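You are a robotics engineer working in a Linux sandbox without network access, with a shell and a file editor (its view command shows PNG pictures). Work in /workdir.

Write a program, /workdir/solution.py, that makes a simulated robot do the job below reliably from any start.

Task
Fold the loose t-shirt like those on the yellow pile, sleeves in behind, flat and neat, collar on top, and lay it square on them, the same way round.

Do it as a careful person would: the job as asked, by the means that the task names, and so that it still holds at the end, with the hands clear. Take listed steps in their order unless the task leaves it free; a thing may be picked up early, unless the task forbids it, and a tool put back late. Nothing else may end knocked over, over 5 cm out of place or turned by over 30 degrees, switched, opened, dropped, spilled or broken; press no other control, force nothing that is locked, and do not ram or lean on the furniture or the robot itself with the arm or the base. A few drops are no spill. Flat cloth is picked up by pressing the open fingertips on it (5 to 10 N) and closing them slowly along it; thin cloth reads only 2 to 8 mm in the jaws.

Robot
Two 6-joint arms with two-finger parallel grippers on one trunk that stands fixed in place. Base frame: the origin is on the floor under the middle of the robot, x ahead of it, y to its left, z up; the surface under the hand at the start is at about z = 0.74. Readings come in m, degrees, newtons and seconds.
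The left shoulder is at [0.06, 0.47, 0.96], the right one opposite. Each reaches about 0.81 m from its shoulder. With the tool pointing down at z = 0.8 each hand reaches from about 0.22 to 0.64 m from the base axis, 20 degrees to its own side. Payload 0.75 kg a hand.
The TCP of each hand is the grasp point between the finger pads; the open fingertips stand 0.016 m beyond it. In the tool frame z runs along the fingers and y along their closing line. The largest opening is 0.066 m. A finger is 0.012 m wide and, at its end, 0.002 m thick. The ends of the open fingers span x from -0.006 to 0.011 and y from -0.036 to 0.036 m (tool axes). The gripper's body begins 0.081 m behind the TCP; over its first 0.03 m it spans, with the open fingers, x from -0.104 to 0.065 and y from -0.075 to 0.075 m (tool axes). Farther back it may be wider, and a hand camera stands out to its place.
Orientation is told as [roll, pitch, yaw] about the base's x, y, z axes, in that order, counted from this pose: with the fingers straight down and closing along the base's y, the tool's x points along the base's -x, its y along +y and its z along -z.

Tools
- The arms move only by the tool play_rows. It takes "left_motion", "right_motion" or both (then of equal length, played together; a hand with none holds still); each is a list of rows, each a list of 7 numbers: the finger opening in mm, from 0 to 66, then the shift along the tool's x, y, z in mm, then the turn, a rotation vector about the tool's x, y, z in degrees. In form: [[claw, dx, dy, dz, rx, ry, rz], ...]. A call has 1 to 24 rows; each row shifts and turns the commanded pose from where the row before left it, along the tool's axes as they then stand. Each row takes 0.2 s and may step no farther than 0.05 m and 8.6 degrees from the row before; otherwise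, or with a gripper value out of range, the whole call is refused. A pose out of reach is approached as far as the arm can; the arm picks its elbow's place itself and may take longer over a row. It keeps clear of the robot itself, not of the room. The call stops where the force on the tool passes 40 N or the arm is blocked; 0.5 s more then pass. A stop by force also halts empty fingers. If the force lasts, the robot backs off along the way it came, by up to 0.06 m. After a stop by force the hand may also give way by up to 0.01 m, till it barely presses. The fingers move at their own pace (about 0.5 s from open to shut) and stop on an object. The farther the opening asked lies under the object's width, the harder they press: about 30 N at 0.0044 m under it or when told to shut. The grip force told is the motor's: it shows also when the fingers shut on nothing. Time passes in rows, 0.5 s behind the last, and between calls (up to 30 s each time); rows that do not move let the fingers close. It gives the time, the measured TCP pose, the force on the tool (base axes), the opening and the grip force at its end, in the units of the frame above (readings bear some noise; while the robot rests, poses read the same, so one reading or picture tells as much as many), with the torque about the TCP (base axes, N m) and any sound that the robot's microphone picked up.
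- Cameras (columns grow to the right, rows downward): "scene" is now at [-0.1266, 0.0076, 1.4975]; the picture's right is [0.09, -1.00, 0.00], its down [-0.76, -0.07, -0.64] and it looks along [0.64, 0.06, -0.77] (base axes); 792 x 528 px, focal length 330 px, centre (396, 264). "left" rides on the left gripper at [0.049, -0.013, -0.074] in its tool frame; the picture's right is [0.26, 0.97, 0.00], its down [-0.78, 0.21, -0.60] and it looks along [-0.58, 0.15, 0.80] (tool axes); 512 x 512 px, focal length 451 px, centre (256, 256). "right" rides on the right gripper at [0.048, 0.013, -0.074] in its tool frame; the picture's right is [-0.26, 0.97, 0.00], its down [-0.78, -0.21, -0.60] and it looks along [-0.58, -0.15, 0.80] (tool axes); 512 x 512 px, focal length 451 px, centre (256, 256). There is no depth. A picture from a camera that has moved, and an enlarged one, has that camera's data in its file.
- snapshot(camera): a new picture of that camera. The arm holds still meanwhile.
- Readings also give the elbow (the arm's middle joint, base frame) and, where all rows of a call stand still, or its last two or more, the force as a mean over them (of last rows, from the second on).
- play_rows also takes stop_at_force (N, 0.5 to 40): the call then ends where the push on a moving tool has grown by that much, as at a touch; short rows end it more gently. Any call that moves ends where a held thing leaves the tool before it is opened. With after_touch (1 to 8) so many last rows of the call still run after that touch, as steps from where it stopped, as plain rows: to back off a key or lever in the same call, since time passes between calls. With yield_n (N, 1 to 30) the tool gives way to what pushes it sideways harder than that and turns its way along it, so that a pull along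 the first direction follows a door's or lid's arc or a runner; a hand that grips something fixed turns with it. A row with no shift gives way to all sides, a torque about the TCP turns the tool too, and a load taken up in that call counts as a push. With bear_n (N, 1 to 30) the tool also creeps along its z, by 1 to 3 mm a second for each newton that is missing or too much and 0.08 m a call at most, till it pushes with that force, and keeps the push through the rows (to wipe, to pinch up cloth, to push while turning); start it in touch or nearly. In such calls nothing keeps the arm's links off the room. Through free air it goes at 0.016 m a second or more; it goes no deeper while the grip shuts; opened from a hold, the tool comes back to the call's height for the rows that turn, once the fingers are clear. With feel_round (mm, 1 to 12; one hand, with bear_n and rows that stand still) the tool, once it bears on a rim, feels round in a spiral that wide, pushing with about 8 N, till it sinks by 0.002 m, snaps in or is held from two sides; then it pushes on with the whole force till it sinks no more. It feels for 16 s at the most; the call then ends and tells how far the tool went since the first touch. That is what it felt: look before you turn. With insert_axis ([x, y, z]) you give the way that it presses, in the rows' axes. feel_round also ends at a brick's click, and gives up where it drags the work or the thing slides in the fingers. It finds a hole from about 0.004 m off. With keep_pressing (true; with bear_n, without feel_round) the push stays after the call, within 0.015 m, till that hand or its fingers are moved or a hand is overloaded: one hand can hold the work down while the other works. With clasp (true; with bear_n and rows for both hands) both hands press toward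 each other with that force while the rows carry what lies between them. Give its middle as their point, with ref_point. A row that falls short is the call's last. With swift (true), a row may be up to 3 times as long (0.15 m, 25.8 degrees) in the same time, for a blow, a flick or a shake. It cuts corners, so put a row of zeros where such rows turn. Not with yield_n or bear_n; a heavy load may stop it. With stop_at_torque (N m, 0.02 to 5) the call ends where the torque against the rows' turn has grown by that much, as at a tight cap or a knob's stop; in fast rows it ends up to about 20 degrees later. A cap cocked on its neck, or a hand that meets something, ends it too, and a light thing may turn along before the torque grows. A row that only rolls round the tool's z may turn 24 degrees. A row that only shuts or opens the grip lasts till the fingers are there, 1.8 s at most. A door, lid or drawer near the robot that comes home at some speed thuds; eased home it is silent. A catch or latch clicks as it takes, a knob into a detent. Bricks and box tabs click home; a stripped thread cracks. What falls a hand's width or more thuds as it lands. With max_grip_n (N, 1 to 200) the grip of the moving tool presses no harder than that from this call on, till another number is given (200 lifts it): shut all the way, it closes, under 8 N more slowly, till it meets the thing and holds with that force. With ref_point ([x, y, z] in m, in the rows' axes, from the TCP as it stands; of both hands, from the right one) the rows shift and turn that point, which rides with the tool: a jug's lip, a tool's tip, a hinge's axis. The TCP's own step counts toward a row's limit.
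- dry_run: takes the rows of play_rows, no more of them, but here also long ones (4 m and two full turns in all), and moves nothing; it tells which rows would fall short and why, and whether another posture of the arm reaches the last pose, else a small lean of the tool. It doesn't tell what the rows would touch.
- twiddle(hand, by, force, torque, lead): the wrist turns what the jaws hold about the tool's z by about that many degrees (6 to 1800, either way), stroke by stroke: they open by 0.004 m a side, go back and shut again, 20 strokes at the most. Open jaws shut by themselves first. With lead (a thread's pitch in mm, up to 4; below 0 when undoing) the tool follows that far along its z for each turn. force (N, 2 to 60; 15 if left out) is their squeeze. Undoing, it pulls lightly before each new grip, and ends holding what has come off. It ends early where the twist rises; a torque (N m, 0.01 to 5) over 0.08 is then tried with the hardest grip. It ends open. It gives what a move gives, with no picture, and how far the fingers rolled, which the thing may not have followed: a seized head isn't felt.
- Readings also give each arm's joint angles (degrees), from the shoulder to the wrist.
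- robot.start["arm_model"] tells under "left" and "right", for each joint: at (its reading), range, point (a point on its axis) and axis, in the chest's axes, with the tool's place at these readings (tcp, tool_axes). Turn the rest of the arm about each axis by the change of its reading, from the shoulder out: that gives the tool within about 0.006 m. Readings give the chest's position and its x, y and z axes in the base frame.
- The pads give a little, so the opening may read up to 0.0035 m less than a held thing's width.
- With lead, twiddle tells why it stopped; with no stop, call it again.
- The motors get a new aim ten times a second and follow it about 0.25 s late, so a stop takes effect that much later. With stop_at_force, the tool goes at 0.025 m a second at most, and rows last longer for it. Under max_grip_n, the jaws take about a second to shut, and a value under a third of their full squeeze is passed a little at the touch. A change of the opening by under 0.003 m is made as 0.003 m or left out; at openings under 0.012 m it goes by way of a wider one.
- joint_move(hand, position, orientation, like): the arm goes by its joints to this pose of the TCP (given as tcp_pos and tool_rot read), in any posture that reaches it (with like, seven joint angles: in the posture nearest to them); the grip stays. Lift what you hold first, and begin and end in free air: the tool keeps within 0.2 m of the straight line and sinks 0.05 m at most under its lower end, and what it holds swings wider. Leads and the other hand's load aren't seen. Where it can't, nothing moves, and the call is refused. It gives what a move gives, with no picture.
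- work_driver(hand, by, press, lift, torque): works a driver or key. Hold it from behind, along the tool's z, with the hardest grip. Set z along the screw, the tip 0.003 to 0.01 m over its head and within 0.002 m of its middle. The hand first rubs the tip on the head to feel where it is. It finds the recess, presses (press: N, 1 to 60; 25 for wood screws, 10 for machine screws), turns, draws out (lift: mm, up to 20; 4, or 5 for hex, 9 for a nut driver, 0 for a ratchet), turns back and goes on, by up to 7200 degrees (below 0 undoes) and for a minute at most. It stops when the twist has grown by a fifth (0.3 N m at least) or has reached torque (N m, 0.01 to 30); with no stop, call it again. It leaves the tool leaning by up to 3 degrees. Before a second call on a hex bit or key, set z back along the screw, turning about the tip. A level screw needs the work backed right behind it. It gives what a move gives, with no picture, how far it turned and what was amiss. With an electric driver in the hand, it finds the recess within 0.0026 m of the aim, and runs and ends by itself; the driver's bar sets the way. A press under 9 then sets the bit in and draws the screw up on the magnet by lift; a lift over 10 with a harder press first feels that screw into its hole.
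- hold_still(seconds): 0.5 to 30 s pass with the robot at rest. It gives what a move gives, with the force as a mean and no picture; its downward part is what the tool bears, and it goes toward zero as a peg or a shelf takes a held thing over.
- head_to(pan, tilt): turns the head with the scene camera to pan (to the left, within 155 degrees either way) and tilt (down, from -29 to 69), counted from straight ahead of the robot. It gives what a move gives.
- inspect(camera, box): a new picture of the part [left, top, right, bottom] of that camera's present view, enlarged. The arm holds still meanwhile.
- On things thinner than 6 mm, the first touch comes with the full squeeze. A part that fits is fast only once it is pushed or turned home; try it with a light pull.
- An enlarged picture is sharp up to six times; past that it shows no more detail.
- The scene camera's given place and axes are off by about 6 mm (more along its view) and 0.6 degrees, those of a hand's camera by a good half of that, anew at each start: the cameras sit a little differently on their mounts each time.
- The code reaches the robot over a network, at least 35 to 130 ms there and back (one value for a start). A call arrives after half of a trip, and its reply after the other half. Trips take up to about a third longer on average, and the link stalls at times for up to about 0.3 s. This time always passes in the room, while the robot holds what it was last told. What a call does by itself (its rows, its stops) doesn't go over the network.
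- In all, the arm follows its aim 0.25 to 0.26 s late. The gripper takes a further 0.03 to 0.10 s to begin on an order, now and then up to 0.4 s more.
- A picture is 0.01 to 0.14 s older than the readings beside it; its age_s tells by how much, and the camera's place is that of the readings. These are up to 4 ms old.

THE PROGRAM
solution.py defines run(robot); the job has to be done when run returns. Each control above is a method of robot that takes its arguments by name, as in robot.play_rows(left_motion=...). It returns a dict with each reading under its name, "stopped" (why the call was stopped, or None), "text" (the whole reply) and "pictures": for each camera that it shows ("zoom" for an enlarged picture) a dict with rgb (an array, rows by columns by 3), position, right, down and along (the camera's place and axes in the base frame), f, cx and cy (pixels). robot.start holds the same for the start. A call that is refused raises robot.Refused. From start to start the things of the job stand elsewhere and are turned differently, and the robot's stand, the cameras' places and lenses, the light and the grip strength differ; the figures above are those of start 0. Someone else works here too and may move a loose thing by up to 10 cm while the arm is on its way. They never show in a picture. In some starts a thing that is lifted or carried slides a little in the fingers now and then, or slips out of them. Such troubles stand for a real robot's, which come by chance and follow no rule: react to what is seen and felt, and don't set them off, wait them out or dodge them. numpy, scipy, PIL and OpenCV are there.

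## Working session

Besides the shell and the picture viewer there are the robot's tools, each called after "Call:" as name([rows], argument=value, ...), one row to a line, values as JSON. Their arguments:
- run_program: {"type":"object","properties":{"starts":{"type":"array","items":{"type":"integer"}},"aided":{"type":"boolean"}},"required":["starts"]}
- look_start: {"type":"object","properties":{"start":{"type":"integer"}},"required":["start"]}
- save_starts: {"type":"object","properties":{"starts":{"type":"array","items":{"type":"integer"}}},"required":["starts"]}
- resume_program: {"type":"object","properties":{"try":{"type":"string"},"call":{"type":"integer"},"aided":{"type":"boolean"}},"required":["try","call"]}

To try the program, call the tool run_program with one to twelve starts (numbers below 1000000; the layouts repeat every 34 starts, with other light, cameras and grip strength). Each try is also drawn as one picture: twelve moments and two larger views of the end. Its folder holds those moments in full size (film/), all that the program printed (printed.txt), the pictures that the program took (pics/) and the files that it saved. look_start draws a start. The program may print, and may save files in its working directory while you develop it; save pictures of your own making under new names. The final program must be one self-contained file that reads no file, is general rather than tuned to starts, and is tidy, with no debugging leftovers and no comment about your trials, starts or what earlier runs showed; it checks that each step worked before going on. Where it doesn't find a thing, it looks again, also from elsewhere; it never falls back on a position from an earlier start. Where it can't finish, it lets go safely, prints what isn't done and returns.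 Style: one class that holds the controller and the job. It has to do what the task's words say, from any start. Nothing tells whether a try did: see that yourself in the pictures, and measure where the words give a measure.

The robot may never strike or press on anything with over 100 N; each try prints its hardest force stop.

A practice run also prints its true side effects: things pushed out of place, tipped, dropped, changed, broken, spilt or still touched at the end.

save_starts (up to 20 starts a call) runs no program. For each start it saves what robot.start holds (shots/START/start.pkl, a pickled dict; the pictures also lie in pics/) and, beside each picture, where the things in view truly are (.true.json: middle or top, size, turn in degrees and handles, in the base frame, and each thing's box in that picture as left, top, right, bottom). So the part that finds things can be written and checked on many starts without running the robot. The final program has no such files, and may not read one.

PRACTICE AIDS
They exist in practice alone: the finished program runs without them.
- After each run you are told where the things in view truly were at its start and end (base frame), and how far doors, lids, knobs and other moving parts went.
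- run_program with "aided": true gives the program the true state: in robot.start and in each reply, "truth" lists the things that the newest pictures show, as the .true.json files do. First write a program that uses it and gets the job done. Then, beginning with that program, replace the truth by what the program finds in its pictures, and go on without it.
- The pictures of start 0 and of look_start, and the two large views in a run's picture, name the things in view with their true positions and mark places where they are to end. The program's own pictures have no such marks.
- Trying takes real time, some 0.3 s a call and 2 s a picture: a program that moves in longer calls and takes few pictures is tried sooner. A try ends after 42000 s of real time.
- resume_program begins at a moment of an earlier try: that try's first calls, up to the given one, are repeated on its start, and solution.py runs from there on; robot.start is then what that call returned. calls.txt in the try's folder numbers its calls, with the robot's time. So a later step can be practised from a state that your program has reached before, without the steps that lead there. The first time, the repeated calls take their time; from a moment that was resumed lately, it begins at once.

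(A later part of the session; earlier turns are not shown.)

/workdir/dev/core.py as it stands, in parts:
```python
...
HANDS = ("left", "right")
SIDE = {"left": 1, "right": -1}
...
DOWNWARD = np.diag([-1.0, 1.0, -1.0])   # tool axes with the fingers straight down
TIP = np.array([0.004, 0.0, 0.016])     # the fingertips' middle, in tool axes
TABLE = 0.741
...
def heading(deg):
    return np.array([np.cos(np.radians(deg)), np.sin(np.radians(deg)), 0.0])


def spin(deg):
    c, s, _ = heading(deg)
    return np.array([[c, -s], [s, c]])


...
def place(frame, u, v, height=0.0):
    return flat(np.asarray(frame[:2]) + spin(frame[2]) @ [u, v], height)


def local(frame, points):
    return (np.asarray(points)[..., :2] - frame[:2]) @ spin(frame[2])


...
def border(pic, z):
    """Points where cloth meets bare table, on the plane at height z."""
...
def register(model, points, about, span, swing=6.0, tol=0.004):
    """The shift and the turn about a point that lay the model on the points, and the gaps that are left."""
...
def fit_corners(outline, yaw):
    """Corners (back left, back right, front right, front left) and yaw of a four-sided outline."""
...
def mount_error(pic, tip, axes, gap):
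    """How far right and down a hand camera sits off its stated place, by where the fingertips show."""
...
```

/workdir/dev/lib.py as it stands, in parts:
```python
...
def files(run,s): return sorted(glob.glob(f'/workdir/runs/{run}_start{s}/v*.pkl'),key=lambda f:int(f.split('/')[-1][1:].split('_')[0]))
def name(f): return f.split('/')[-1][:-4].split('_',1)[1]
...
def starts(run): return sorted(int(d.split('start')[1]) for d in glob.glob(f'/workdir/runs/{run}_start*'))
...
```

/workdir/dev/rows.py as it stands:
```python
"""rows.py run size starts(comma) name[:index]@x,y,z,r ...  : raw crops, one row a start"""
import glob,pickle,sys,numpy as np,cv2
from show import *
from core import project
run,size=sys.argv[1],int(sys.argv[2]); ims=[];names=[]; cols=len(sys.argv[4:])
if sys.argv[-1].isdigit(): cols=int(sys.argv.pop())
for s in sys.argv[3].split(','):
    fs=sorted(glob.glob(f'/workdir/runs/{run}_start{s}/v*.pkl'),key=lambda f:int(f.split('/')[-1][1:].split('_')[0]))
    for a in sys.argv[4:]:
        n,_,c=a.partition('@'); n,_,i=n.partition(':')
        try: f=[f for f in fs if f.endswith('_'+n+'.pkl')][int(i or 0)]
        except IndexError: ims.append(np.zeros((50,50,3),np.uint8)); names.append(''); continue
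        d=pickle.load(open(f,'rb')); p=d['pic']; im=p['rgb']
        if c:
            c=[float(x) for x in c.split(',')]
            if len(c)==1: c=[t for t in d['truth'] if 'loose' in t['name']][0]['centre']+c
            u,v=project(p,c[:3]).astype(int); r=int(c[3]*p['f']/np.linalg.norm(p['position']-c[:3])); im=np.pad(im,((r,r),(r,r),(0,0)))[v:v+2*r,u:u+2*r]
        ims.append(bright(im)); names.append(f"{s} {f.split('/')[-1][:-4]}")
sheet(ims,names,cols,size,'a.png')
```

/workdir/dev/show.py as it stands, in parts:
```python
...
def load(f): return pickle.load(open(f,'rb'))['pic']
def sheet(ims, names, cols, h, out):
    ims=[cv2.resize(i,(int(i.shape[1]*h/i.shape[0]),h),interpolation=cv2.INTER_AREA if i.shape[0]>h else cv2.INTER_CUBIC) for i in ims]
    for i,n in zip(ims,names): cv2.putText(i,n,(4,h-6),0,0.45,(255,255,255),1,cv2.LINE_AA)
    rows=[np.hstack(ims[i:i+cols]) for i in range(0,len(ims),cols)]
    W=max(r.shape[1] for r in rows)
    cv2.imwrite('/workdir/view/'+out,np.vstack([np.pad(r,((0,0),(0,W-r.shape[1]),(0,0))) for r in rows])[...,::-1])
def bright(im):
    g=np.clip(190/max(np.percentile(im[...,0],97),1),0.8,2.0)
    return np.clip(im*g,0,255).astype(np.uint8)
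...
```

View /workdir/view/a.png

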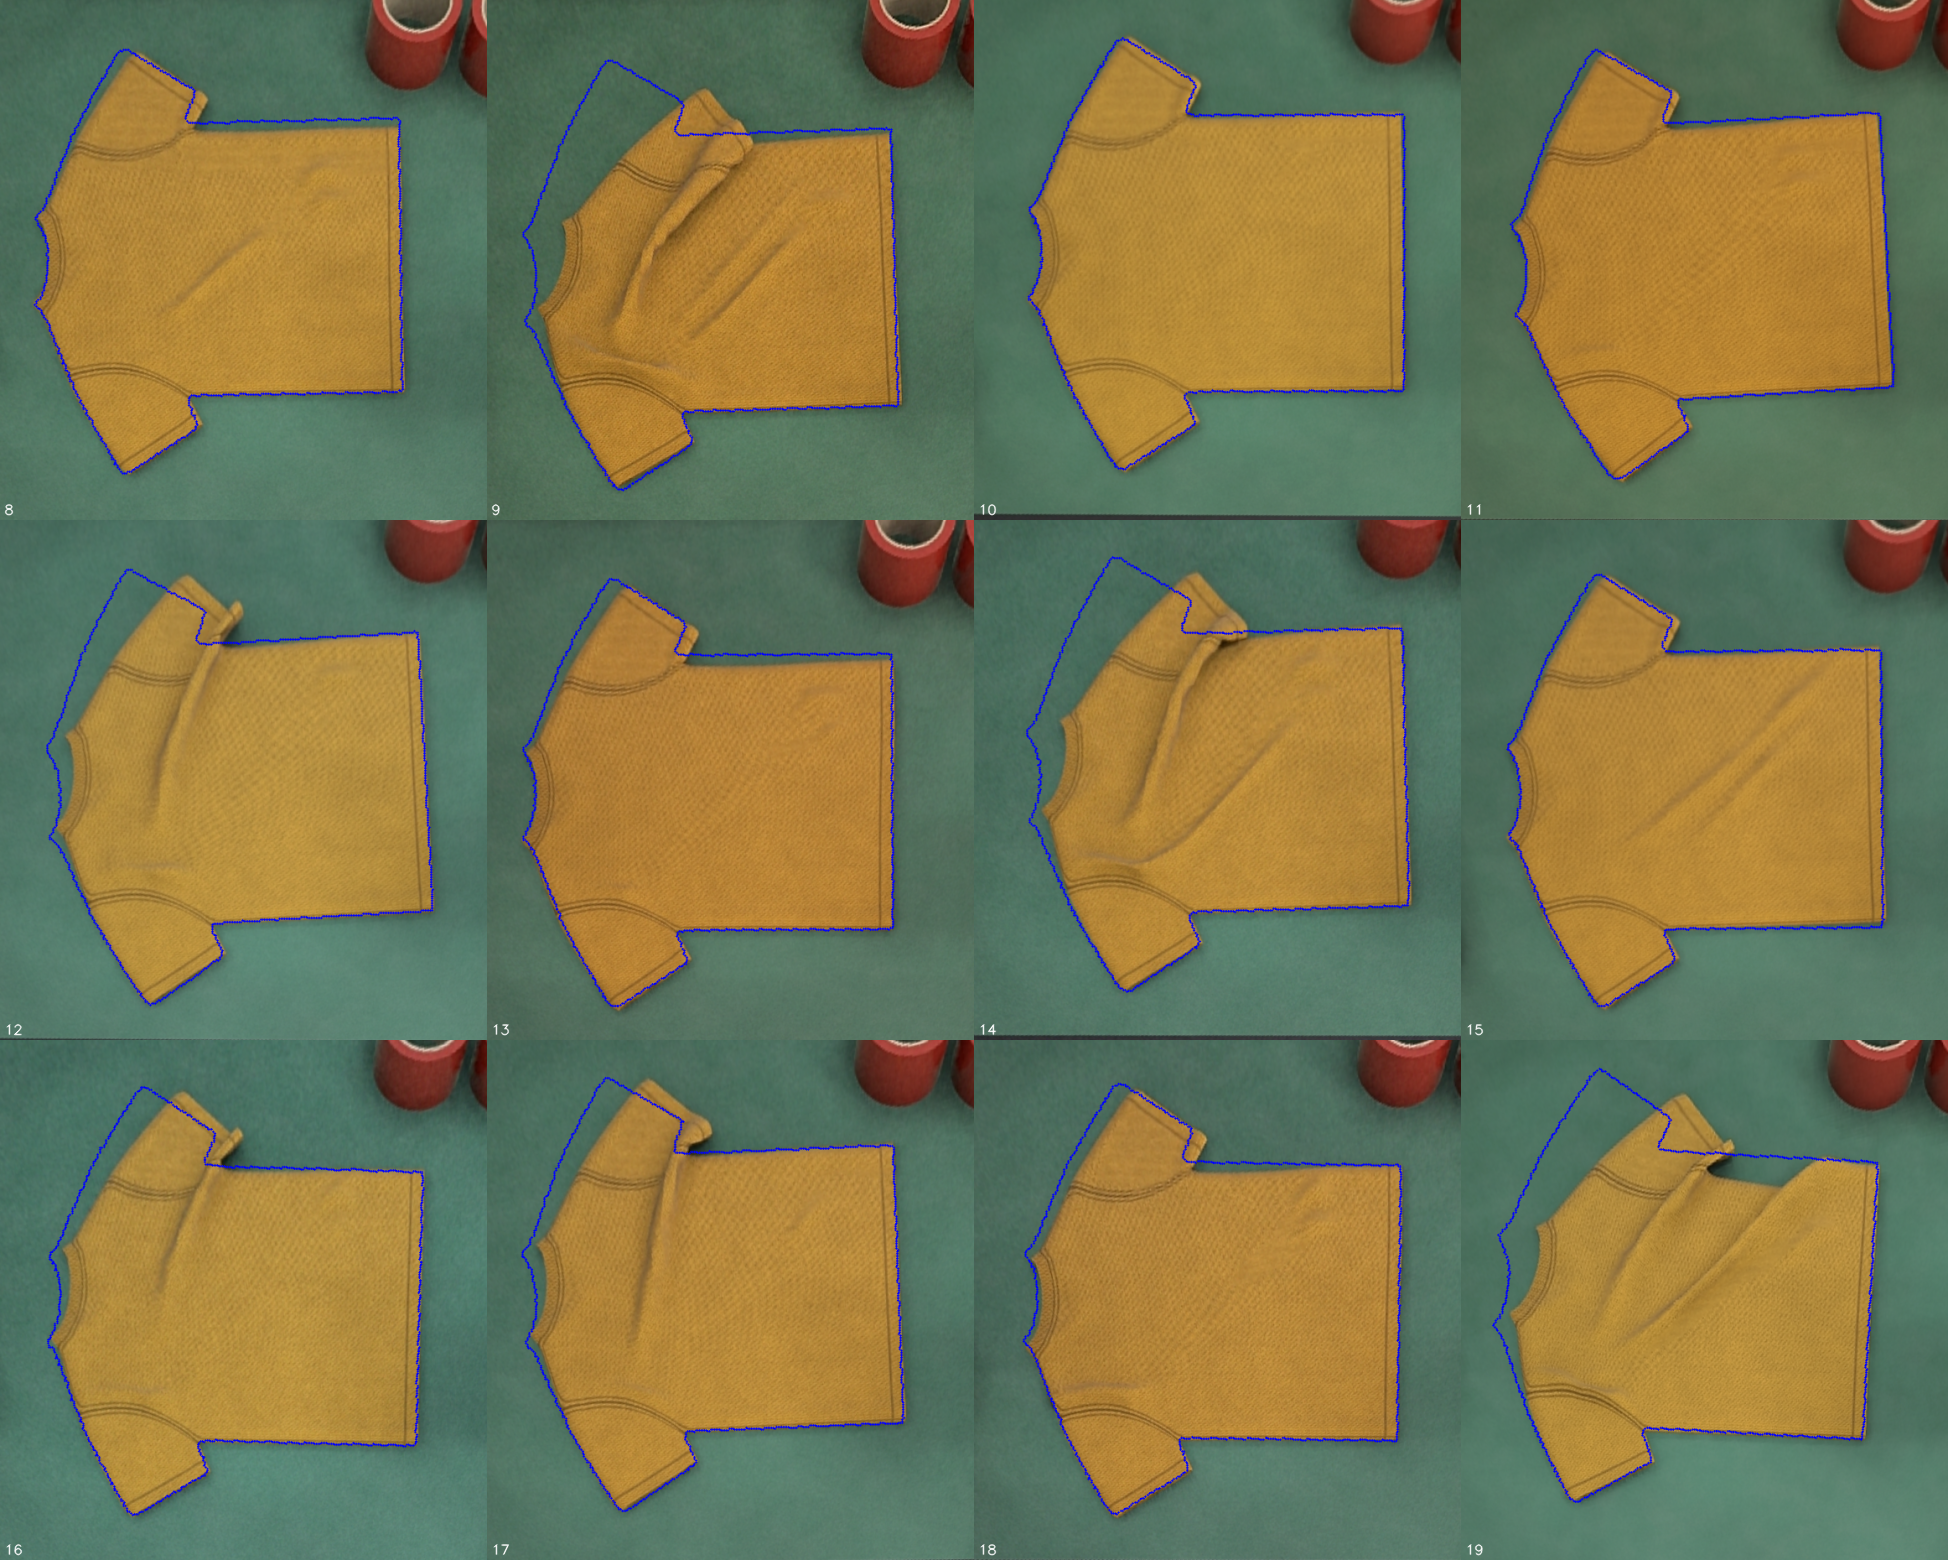

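```bash
cd /workdir/dev; python3 rows.py 010 300 11,13,17,18,8,15 Hlook:1@0.36,0.0,0.75,0.13 Habove_left:0 Hpressed_left:0 Hpinched_left:0 Hpressed_right:0 Hpinched_right:0 6; cd ../runs; for s in 11 13 17 18 12 8 10 15 16 19; do echo "-- $s"; awk '/step fold_in_half/{f=1} /step lay_on/{f=0} f' 010_start$s/log.txt | grep -E "^  #.* n=(5|10|11|12) .*l:\[0\.[23][0-9]* +-?0\.[01][0-9]* +0\.7[45]" | cut -c1-170 | head -4; done
```

```text
-- 11
  #89 n=5 l:[0.289 0.071 0.746] e=[ 3 -4  9] F=[-1  1  5] g=50.1 r:[ 0.287 -0.077  0.75 ] e=[ 4  5 13] F=[-2 -7 13] g=48.9 
  #92 n=11 l:[0.291 0.071 0.746] e=[ 5 -5 10] F=[1 0 8] g=0.0 r:[ 0.286 -0.078  0.749] e=[3 5 9] F=[ 0 -1  4] g=3.0 
  #109 n=5 l:[0.29  0.072 0.747] e=[ 4 -2 10] F=[-7 14 21] g=49.5 r:[ 0.305 -0.075  0.75 ] e=[ 5  5 13] F=[-2 -4 10] g=49.2 
  #112 n=11 l:[0.288 0.07  0.746] e=[ 2 -4  8] F=[-2  1  7] g=0.3 r:[ 0.304 -0.076  0.749] e=[4 4 9] F=[1 0 6] g=6.9 
-- 13
  #68 n=5 l:[0.288 0.082 0.746] e=[ 5 -5  9] F=[ 2 -2  1] g=49.0 r:[ 0.294 -0.07   0.745] e=[4 5 8] F=[-1 -3  5] g=48.6 
  #71 n=11 l:[0.286 0.084 0.742] e=[ 3 -3  6] F=[0 1 2] g=0.0 r:[ 0.296 -0.07   0.746] e=[ 6  6 10] F=[ 0 -1  7] g=4.0 
  #76 n=5 l:[0.278 0.08  0.745] e=[ 7 -4  8] F=[ 0 -2  2] g=50.0 
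  #78 n=11 l:[0.271 0.079 0.741] e=[ 0 -5  7] F=[-4  3  6] g=0.0 
-- 17
  #73 n=5 l:[0.291 0.076 0.749] e=[ 2 -4 12] F=[-3  7 14] g=49.3 r:[ 0.308 -0.069  0.753] e=[ 5  6 16] F=[ -8 -18  25] g=51.5 
  #76 n=11 l:[0.29  0.076 0.748] e=[ 2 -4  8] F=[-1  1  8] g=0.0 r:[ 0.307 -0.071  0.751] e=[4 4 7] F=[-2 -1  7] g=1.4 
  #88 n=5 l:[0.278 0.077 0.749] e=[ 6 -3 12] F=[-3 11 16] g=49.7 r:[ 0.302 -0.068  0.753] e=[ 5  5 16] F=[-10 -24  30] g=52.6 
  #91 n=11 l:[0.274 0.077 0.747] e=[ 2 -3  7] F=[ 2 -2  1] g=18.0 r:[ 0.299 -0.069  0.751] e=[2 4 7] F=[0 0 4] g=17.6 ['stopped in row 8 (left hand): the held thing left 
-- 18
  #69 n=5 l:[0.305 0.09  0.746] e=[ 4 -3  9] F=[1 0 3] g=49.9 r:[ 0.305 -0.058  0.749] e=[ 5  7 12] F=[ 0 -1  8] g=50.3 
  #72 n=11 l:[0.305 0.092 0.743] e=[ 3 -1  6] F=[1 0 0] g=8.1 r:[ 0.308 -0.058  0.75 ] e=[ 7  7 11] F=[ 1 -2  6] g=8.5 ['stopped in row 10 (right hand): the held thing le
  #90 n=5 l:[0.288 0.084 0.744] e=[ 3 -4  7] F=[ 1 -1  2] g=51.0 r:[ 0.309 -0.066  0.749] e=[ 2  6 12] F=[ 0 -2  9] g=50.1 
  #93 n=11 l:[0.287 0.085 0.741] e=[ 2 -3  5] F=[-2  2  5] g=2.0 r:[ 0.312 -0.067  0.75 ] e=[ 5  5 11] F=[2 0 8] g=8.5 
-- 12
  #70 n=5 l:[0.296 0.08  0.744] e=[ 0 -3  7] F=[-2  2  4] g=50.5 r:[ 0.29  -0.067  0.751] e=[ 4  4 14] F=[ -6 -11  18] g=50.3 
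  #73 n=11 l:[0.3   0.078 0.744] e=[ 4 -5  9] F=[ 0 -1  9] g=0.0 r:[ 0.29  -0.068  0.75 ] e=[4 4 9] F=[0 0 7] g=3.6 
  #78 n=5 l:[0.288 0.079 0.745] e=[ 4 -3  8] F=[ 1 -2  2] g=50.1 
  #80 n=11 l:[0.288 0.077 0.744] e=[ 3 -5 11] F=[-1  1  9] g=3.4 
-- 8
  #68 n=5 l:[0.301 0.077 0.744] e=[ 2 -4  8] F=[0 0 1] g=50.3 r:[ 0.3   -0.083  0.747] e=[ 6  4 10] F=[-3 -8 12] g=48.8 
  #71 n=11 l:[0.301 0.079 0.742] e=[ 2 -3  6] F=[0 1 1] g=9.1 r:[ 0.299 -0.082  0.748] e=[5 6 9] F=[-1  0  2] g=8.7 ['stopped in row 10 (right hand): the held thing left 
-- 10
  #68 n=5 l:[0.3   0.077 0.747] e=[ 3 -4 10] F=[-1  1  5] g=50.3 r:[ 0.295 -0.068  0.745] e=[4 5 8] F=[0 0 3] g=48.4 
  #71 n=11 l:[0.302 0.077 0.748] e=[ 5 -4 10] F=[1 0 8] g=7.8 r:[ 0.297 -0.066  0.745] e=[5 7 9] F=[1 0 8] g=8.3 
-- 15
  #70 n=5 l:[0.306 0.083 0.744] e=[ 4 -5  7] F=[-1 -1  3] g=50.2 r:[ 0.319 -0.065  0.751] e=[ 3  7 14] F=[ -4 -11  15] g=51.2 
  #73 n=11 l:[0.31  0.083 0.743] e=[ 8 -5  9] F=[0 1 3] g=7.7 r:[ 0.32  -0.066  0.751] e=[ 4  6 10] F=[ 2 -1  6] g=9.3 ['stopped in row 10 (right hand): the held thing le
-- 16
  #74 n=5 l:[0.301 0.079 0.748] e=[ 3 -4 11] F=[0 1 4] g=49.8 r:[ 0.287 -0.065  0.745] e=[3 6 8] F=[0 0 2] g=49.8 
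  #77 n=11 l:[0.303 0.079 0.748] e=[ 5 -4  9] F=[ 1 -2  8] g=1.8 r:[ 0.287 -0.066  0.743] e=[3 5 8] F=[0 0 6] g=4.6 
-- 19
  #80 n=5 l:[0.311 0.077 0.748] e=[ 4 -3 11] F=[-2  3  8] g=49.4 r:[ 0.293 -0.067  0.746] e=[3 8 9] F=[0 0 2] g=50.4 
  #83 n=11 l:[0.314 0.078 0.749] e=[ 6 -2 10] F=[-1  0 10] g=3.4 r:[ 0.295 -0.068  0.745] e=[5 7 9] F=[0 1 5] g=3.4 
```

View /workdir/view/a.png

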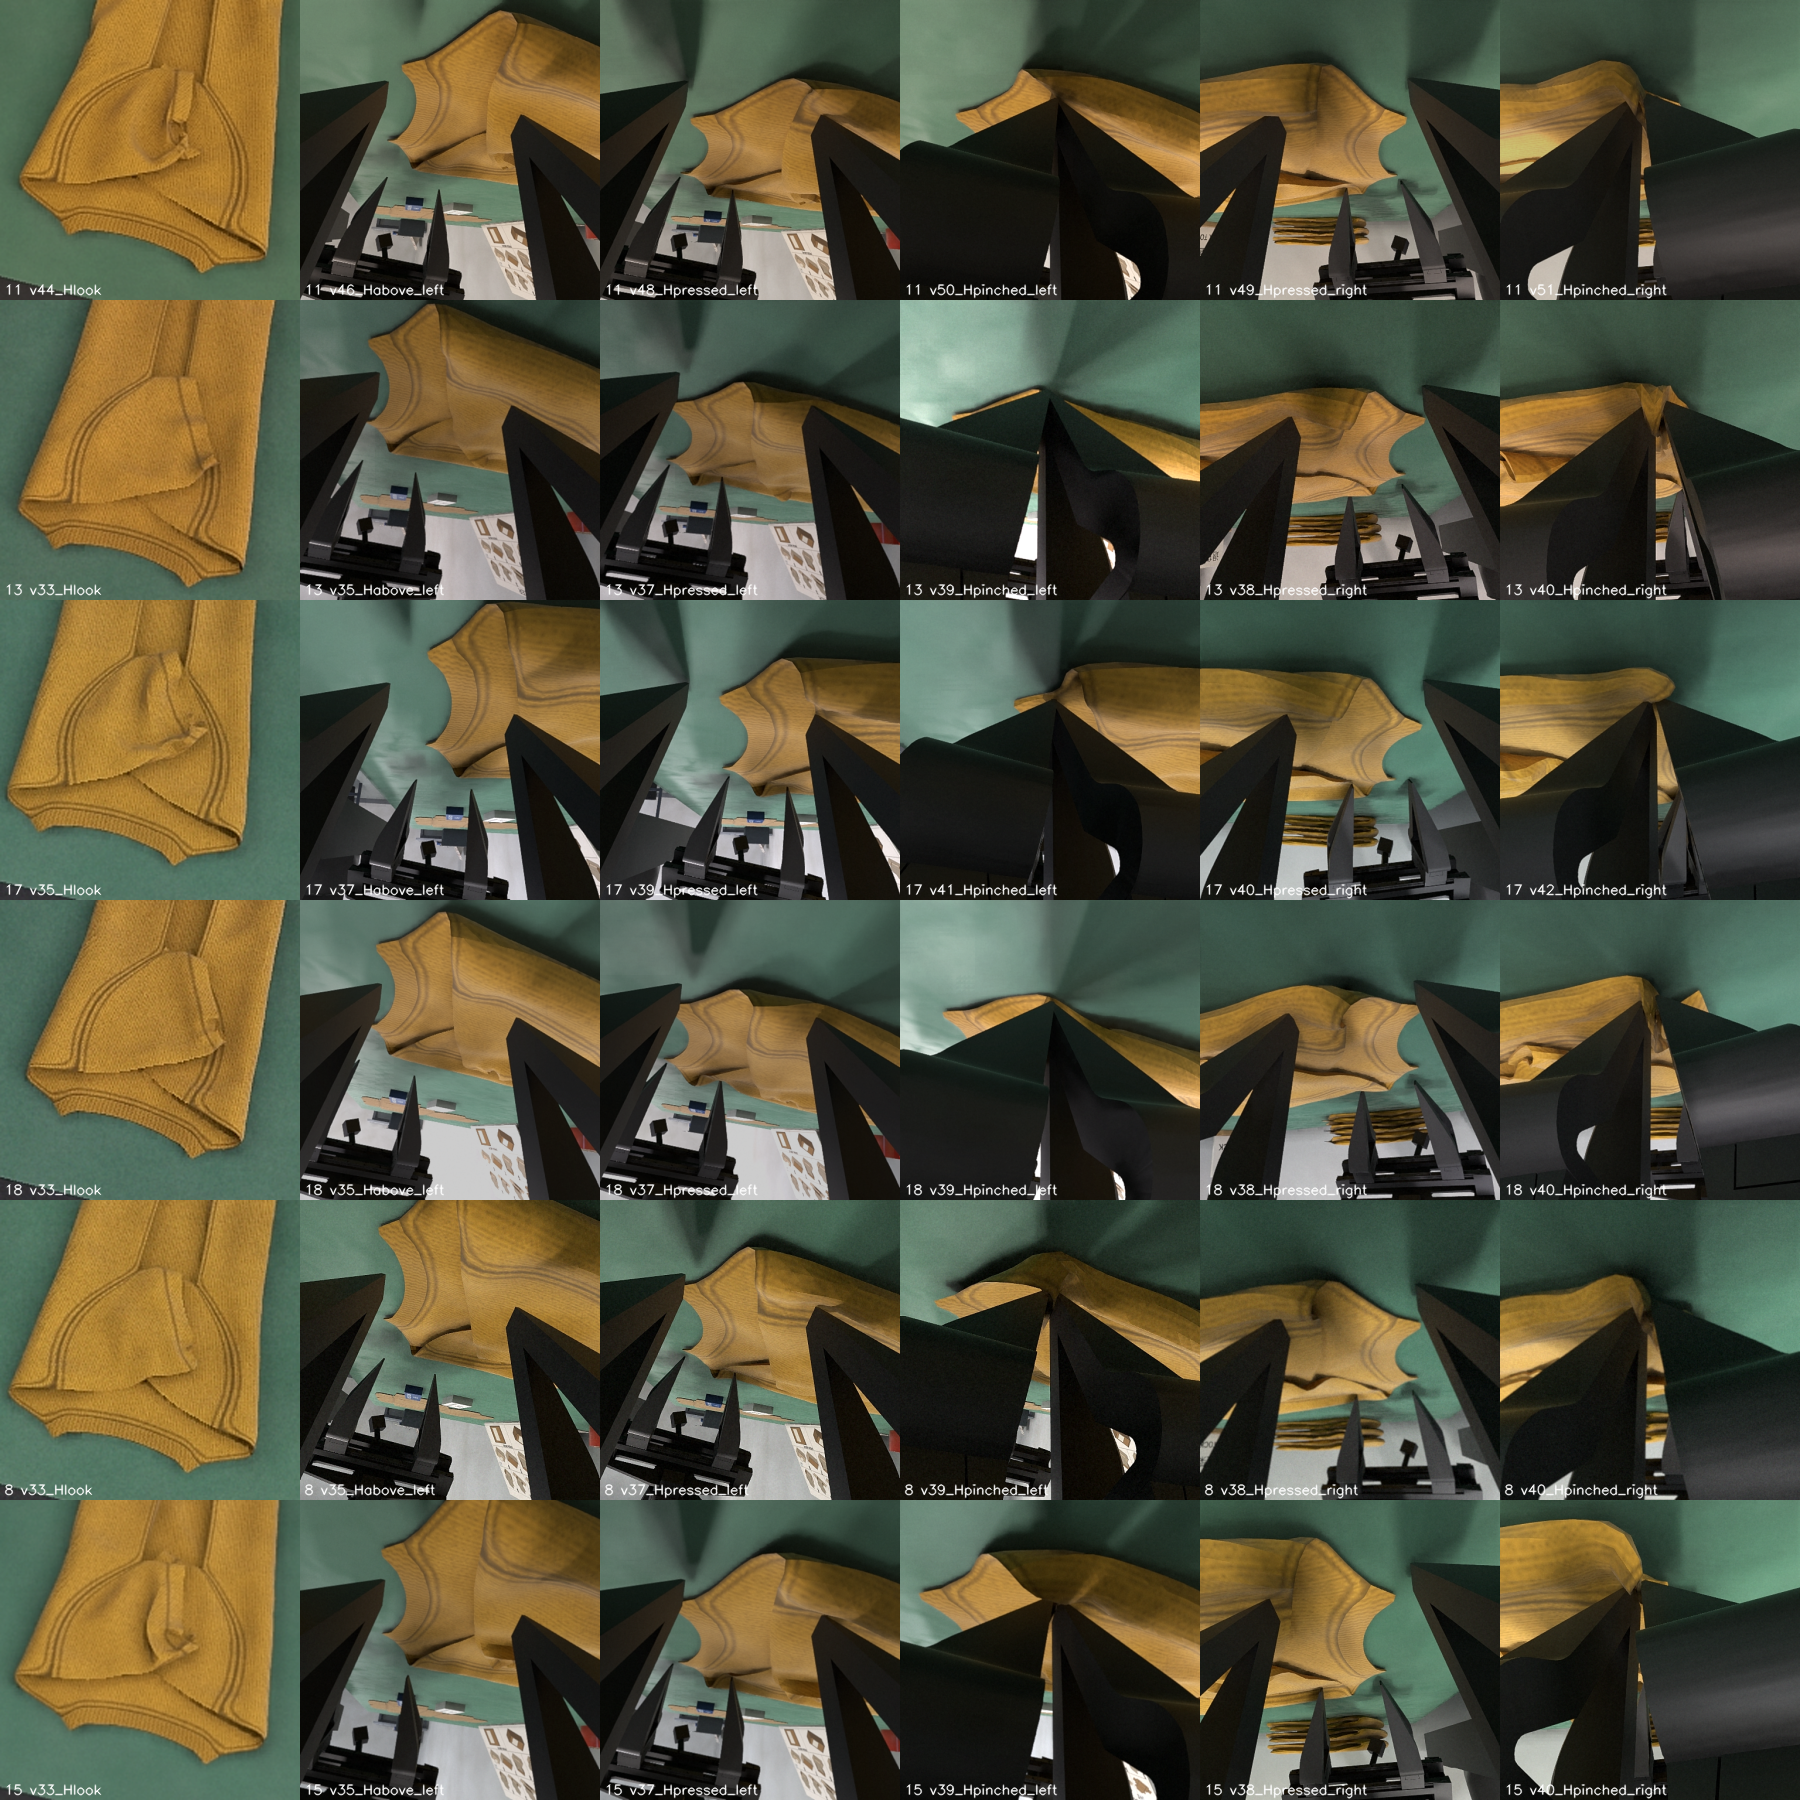

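```bash
cd /workdir/dev; cat > t13.py <<'EOF'
from show import sheet,bright; from core import *; from lib import *
def pose(r,h):
    axes=Rotation.from_euler("xyz",r[f"{h}_tool_rot"],degrees=True).as_matrix()@DOWNWARD
    return r[f"{h}_tcp_pos"]+axes@TIP,axes
run,st=sys.argv[1],sys.argv[2]; ims=[];names=[]
for s in starts(run):
    fs=files(run,s); mounts={'left':[],'right':[]}
    for i,f in enumerate(fs):
        n=name(f)
        for h in HANDS:
            if n==f'{st}pressed_{h}':
                d=load(f); pic=dict(d['pic']); tip,axes=pose(d['read'],h); gap=d['read'][h+'_finger_gap']
                e=mount_error(pic,tip,axes,gap)
                ab=[g for g in fs[:i] if name(g).endswith('above_'+h)][-1]; a=load(ab)
                t2,a2=pose(a['read'],h); off=a2.T@(a['pic']['position']-t2); pic['position']=tip+axes@off
                low=tip[2]-0.007*np.hypot(*axes[:2,2])
                g=[load(g)['read'] for g in fs[i:] if name(g)==f'{st}pinched_{h}'][0]
                im,dots=top(pic,tip[0]-0.05,tip[0]+0.05,tip[1]-0.05,tip[1]+0.05,z=low,cell=0.0004)
                dots(np.array([tip+axes@[0.0,k*gap/2,0] for k in(-1,1)]),(255,0,0),3)
                dip=np.degrees(np.arcsin(axes[2,1]))*SIDE[h]
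                ims.append(bright(im)); names.append(f"{s}{h[0]} g={1000*g[h+'_finger_gap']:.1f} d={dip:.1f} z={1000*(low-TABLE):.0f} F={d['read'][h+'_wrist_force'][2]:.0f}")
o=sorted(range(len(ims)),key=lambda i:names[i].split()[0][-1])
sheet([ims[i] for i in o],[names[i] for i in o],8,250,'a.png')
EOF
python3 t13.py 010 H && echo ok
```

```text
ok
```

View /workdir/view/a.png

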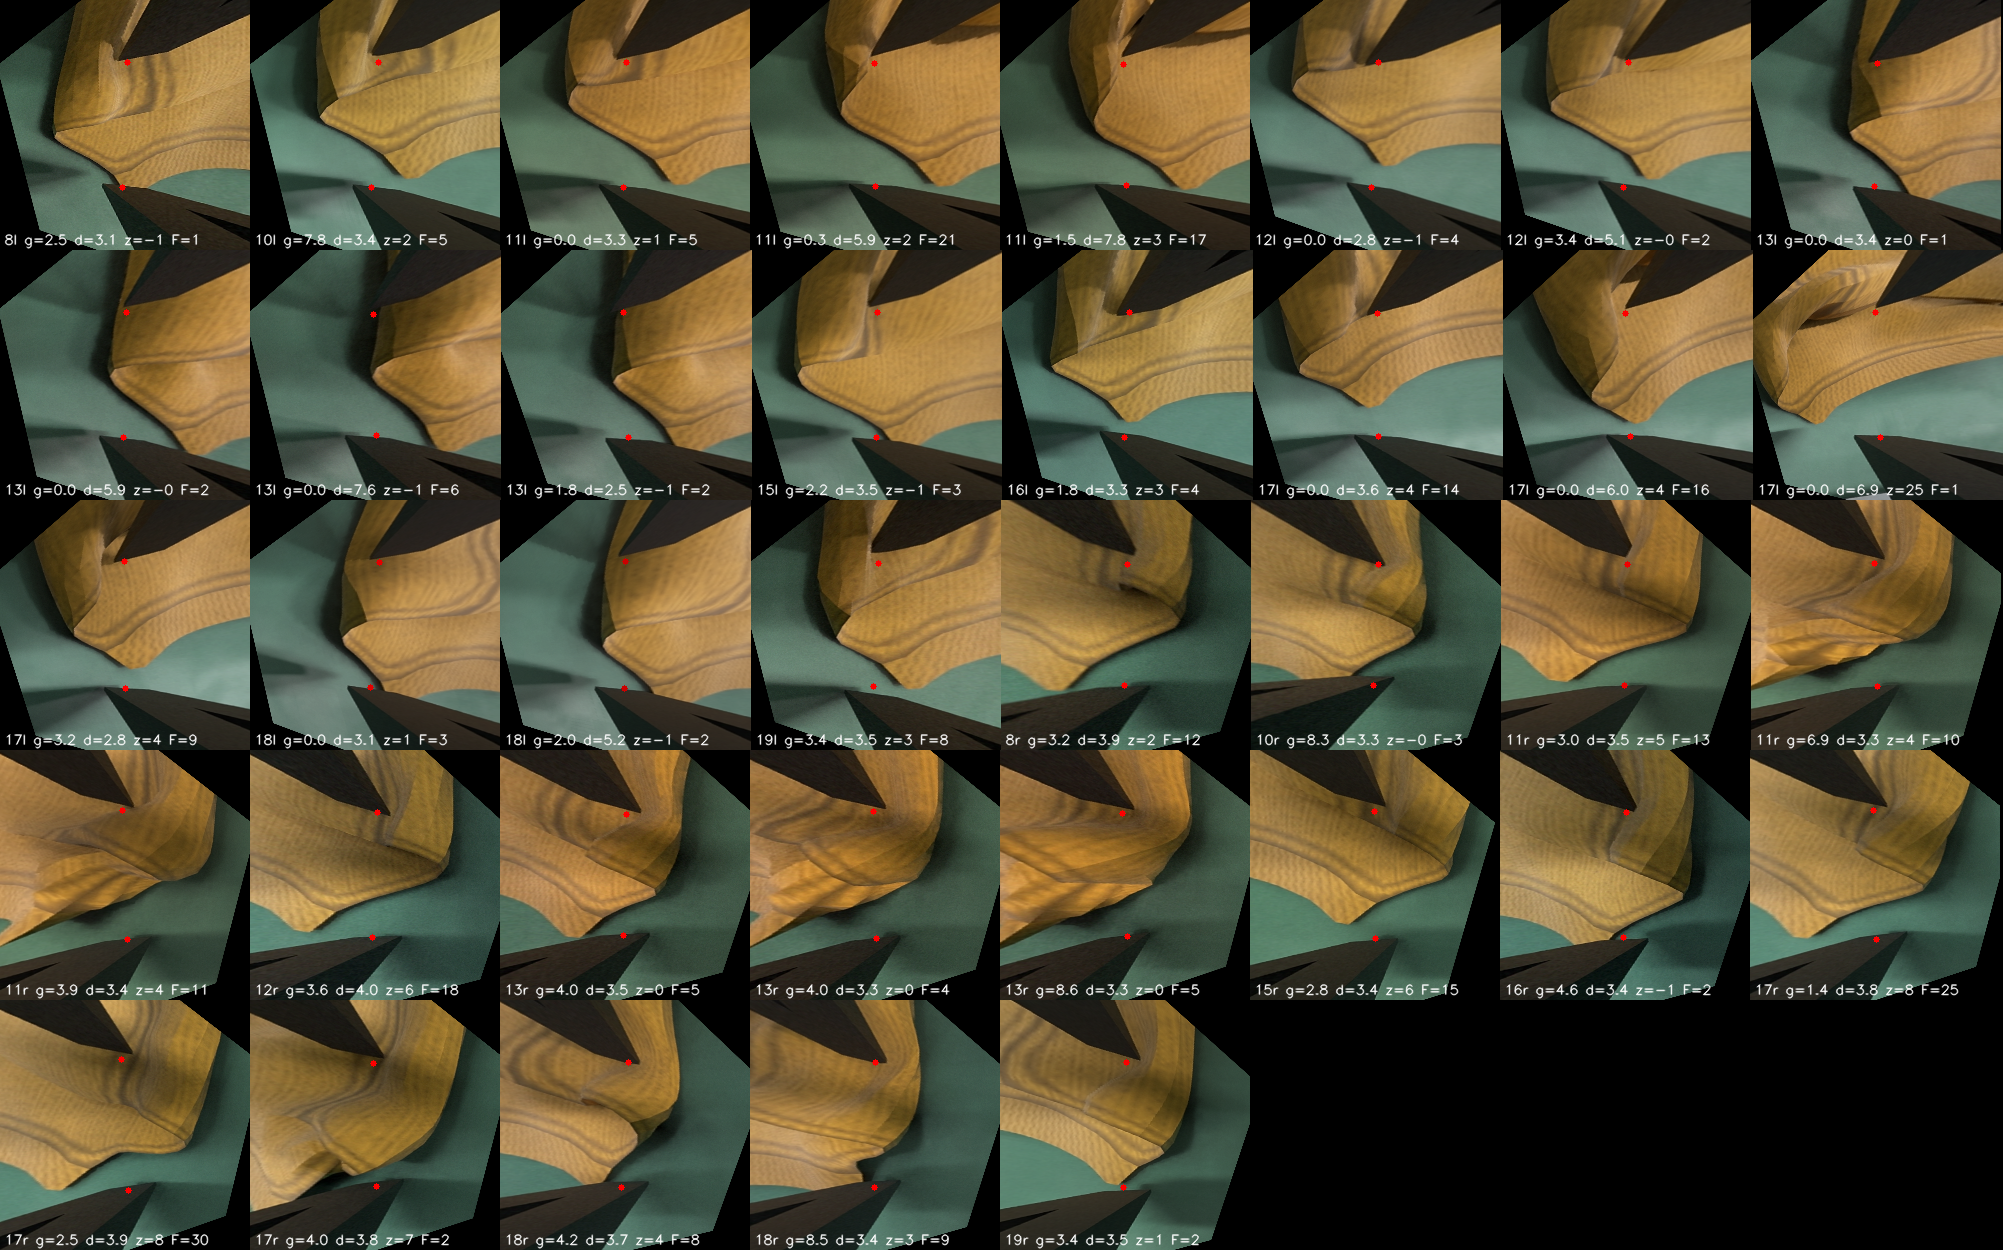

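```bash
cd /workdir/dev; python3 t13.py 010 L && cp ../view/a.png ../view/l.png; python3 t13.py 010 B; python3 -c "
import cv2,numpy as np
a=cv2.imread('/workdir/view/l.png');b=cv2.imread('/workdir/view/a.png');W=max(a.shape[1],b.shape[1])
cv2.imwrite('/workdir/view/a.png',np.vstack([np.pad(x,((0,0),(0,W-x.shape[1]),(0,0))) for x in (a,b)]))"
```

```text
(no output)
```

View /workdir/view/a.png

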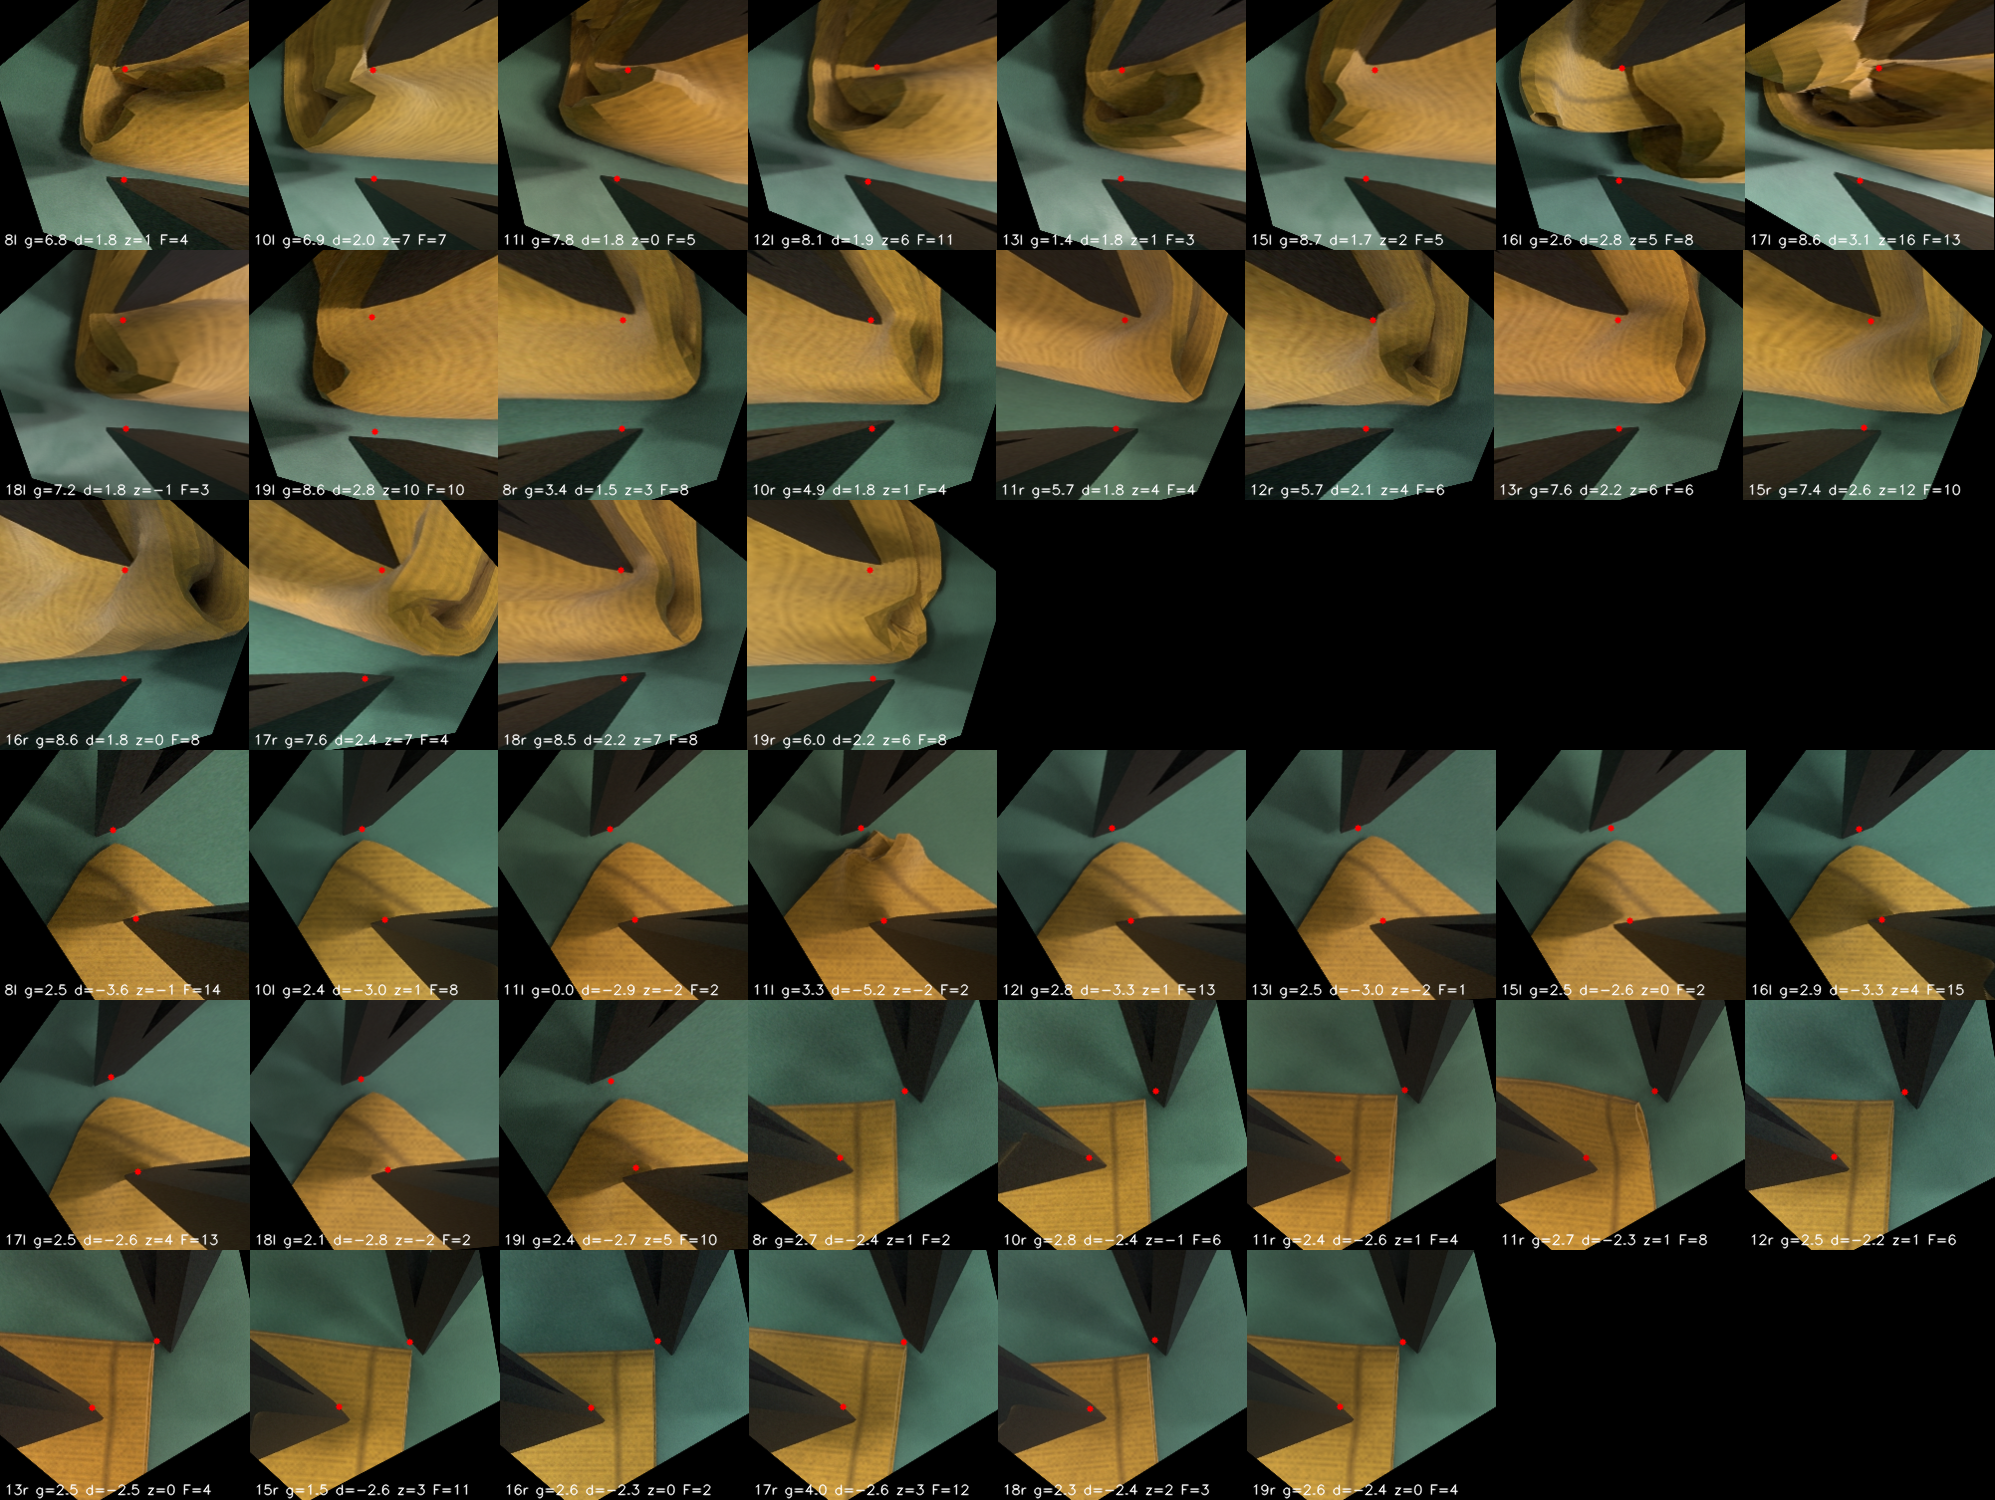

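```bash
cd /workdir/dev; cat > t14.py <<'EOF'
from show import sheet,bright; from core import *; from lib import *
def pose(r,h):
    axes=Rotation.from_euler("xyz",r[f"{h}_tool_rot"],degrees=True).as_matrix()@DOWNWARD
    return r[f"{h}_tcp_pos"]+axes@TIP,axes
run,st=sys.argv[1],sys.argv[2]; ims=[];names=[]
for s in starts(run):
    fs=files(run,s); done=set()
    for i,f in enumerate(fs):
        n=name(f)
        for h in HANDS:
            if n==f'{st}pressed_{h}' and h not in done:
                done.add(h)
                d=load(f); pic=dict(d['pic']); tip,axes=pose(d['read'],h); gap=d['read'][h+'_finger_gap']; o=d['outline']
                ab=[g for g in fs[:i] if name(g).endswith('above_'+h)][-1]; a=load(ab)
                t2,a2=pose(a['read'],h); off=a2.T@(a['pic']['position']-t2); pic['position']=tip+axes@off
                low=tip[2]-0.007*np.hypot(*axes[:2,2])
                C,yaw=fit_corners(o,0); fr=np.r_[C.mean(0),yaw]; uv=local(fr,o); ap=SIDE[h]*(0.07 if st=='H' else 0.064)
                edge=place(fr,uv[np.abs(uv[:,1]-ap)<0.006,0].min(),ap)[:2]
                guess=tip[:2]-edge-heading(yaw)[:2]*0.014
                pts=border(pic,low+(0.001 if st=='H' else 0.003))-guess
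                pts=pts[np.linalg.norm(pts-edge,axis=1)<0.05]
                shift,ang,gaps=register(o,pts,edge,0.028)
                im,dots=top(pic,tip[0]-0.05,tip[0]+0.05,tip[1]-0.05,tip[1]+0.05,z=low,cell=0.0004)
                dots(np.array([tip+axes@[0.0,k*gap/2,0] for k in(-1,1)]),(255,0,0),3)
                dots((o-edge)@spin(ang).T+edge+shift+guess,(0,0,255),2); dots(pts+guess,(255,255,255),1)
                ims.append(bright(im)); names.append(f"{s}{h[0]} {1000*shift[0]:.0f} {1000*shift[1]:.0f} a={ang:.0f} n={len(pts)} {(gaps<0.004).mean():.2f}")
o=sorted(range(len(ims)),key=lambda i:names[i].split()[0][-1])
sheet([ims[i] for i in o],[names[i] for i in o],10,200,st+'.png')
EOF
python3 t14.py 010 H; python3 t14.py 010 L; python3 -c "
import cv2,numpy as np
cv2.imwrite('/workdir/view/a.png',np.vstack([cv2.imread(f'/workdir/view/{s}.png') for s in 'HL']))"
```

```text
Traceback (most recent call last):
  File "<string>", line 3, in <module>
    cv2.imwrite('/workdir/view/a.png',np.vstack([cv2.imread(f'/workdir/view/{s}.png') for s in 'HL']))
                                      ~~~~~~~~~^^^^^^^^^^^^^^^^^^^^^^^^^^^^^^^^^^^^^^^^^^^^^^^^^^^^^^
ValueError: all the input array dimensions except for the concatenation axis must match exactly, but along dimension 1, the array at index 0 has size 2000 and the array at index 1 has size 1992
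```

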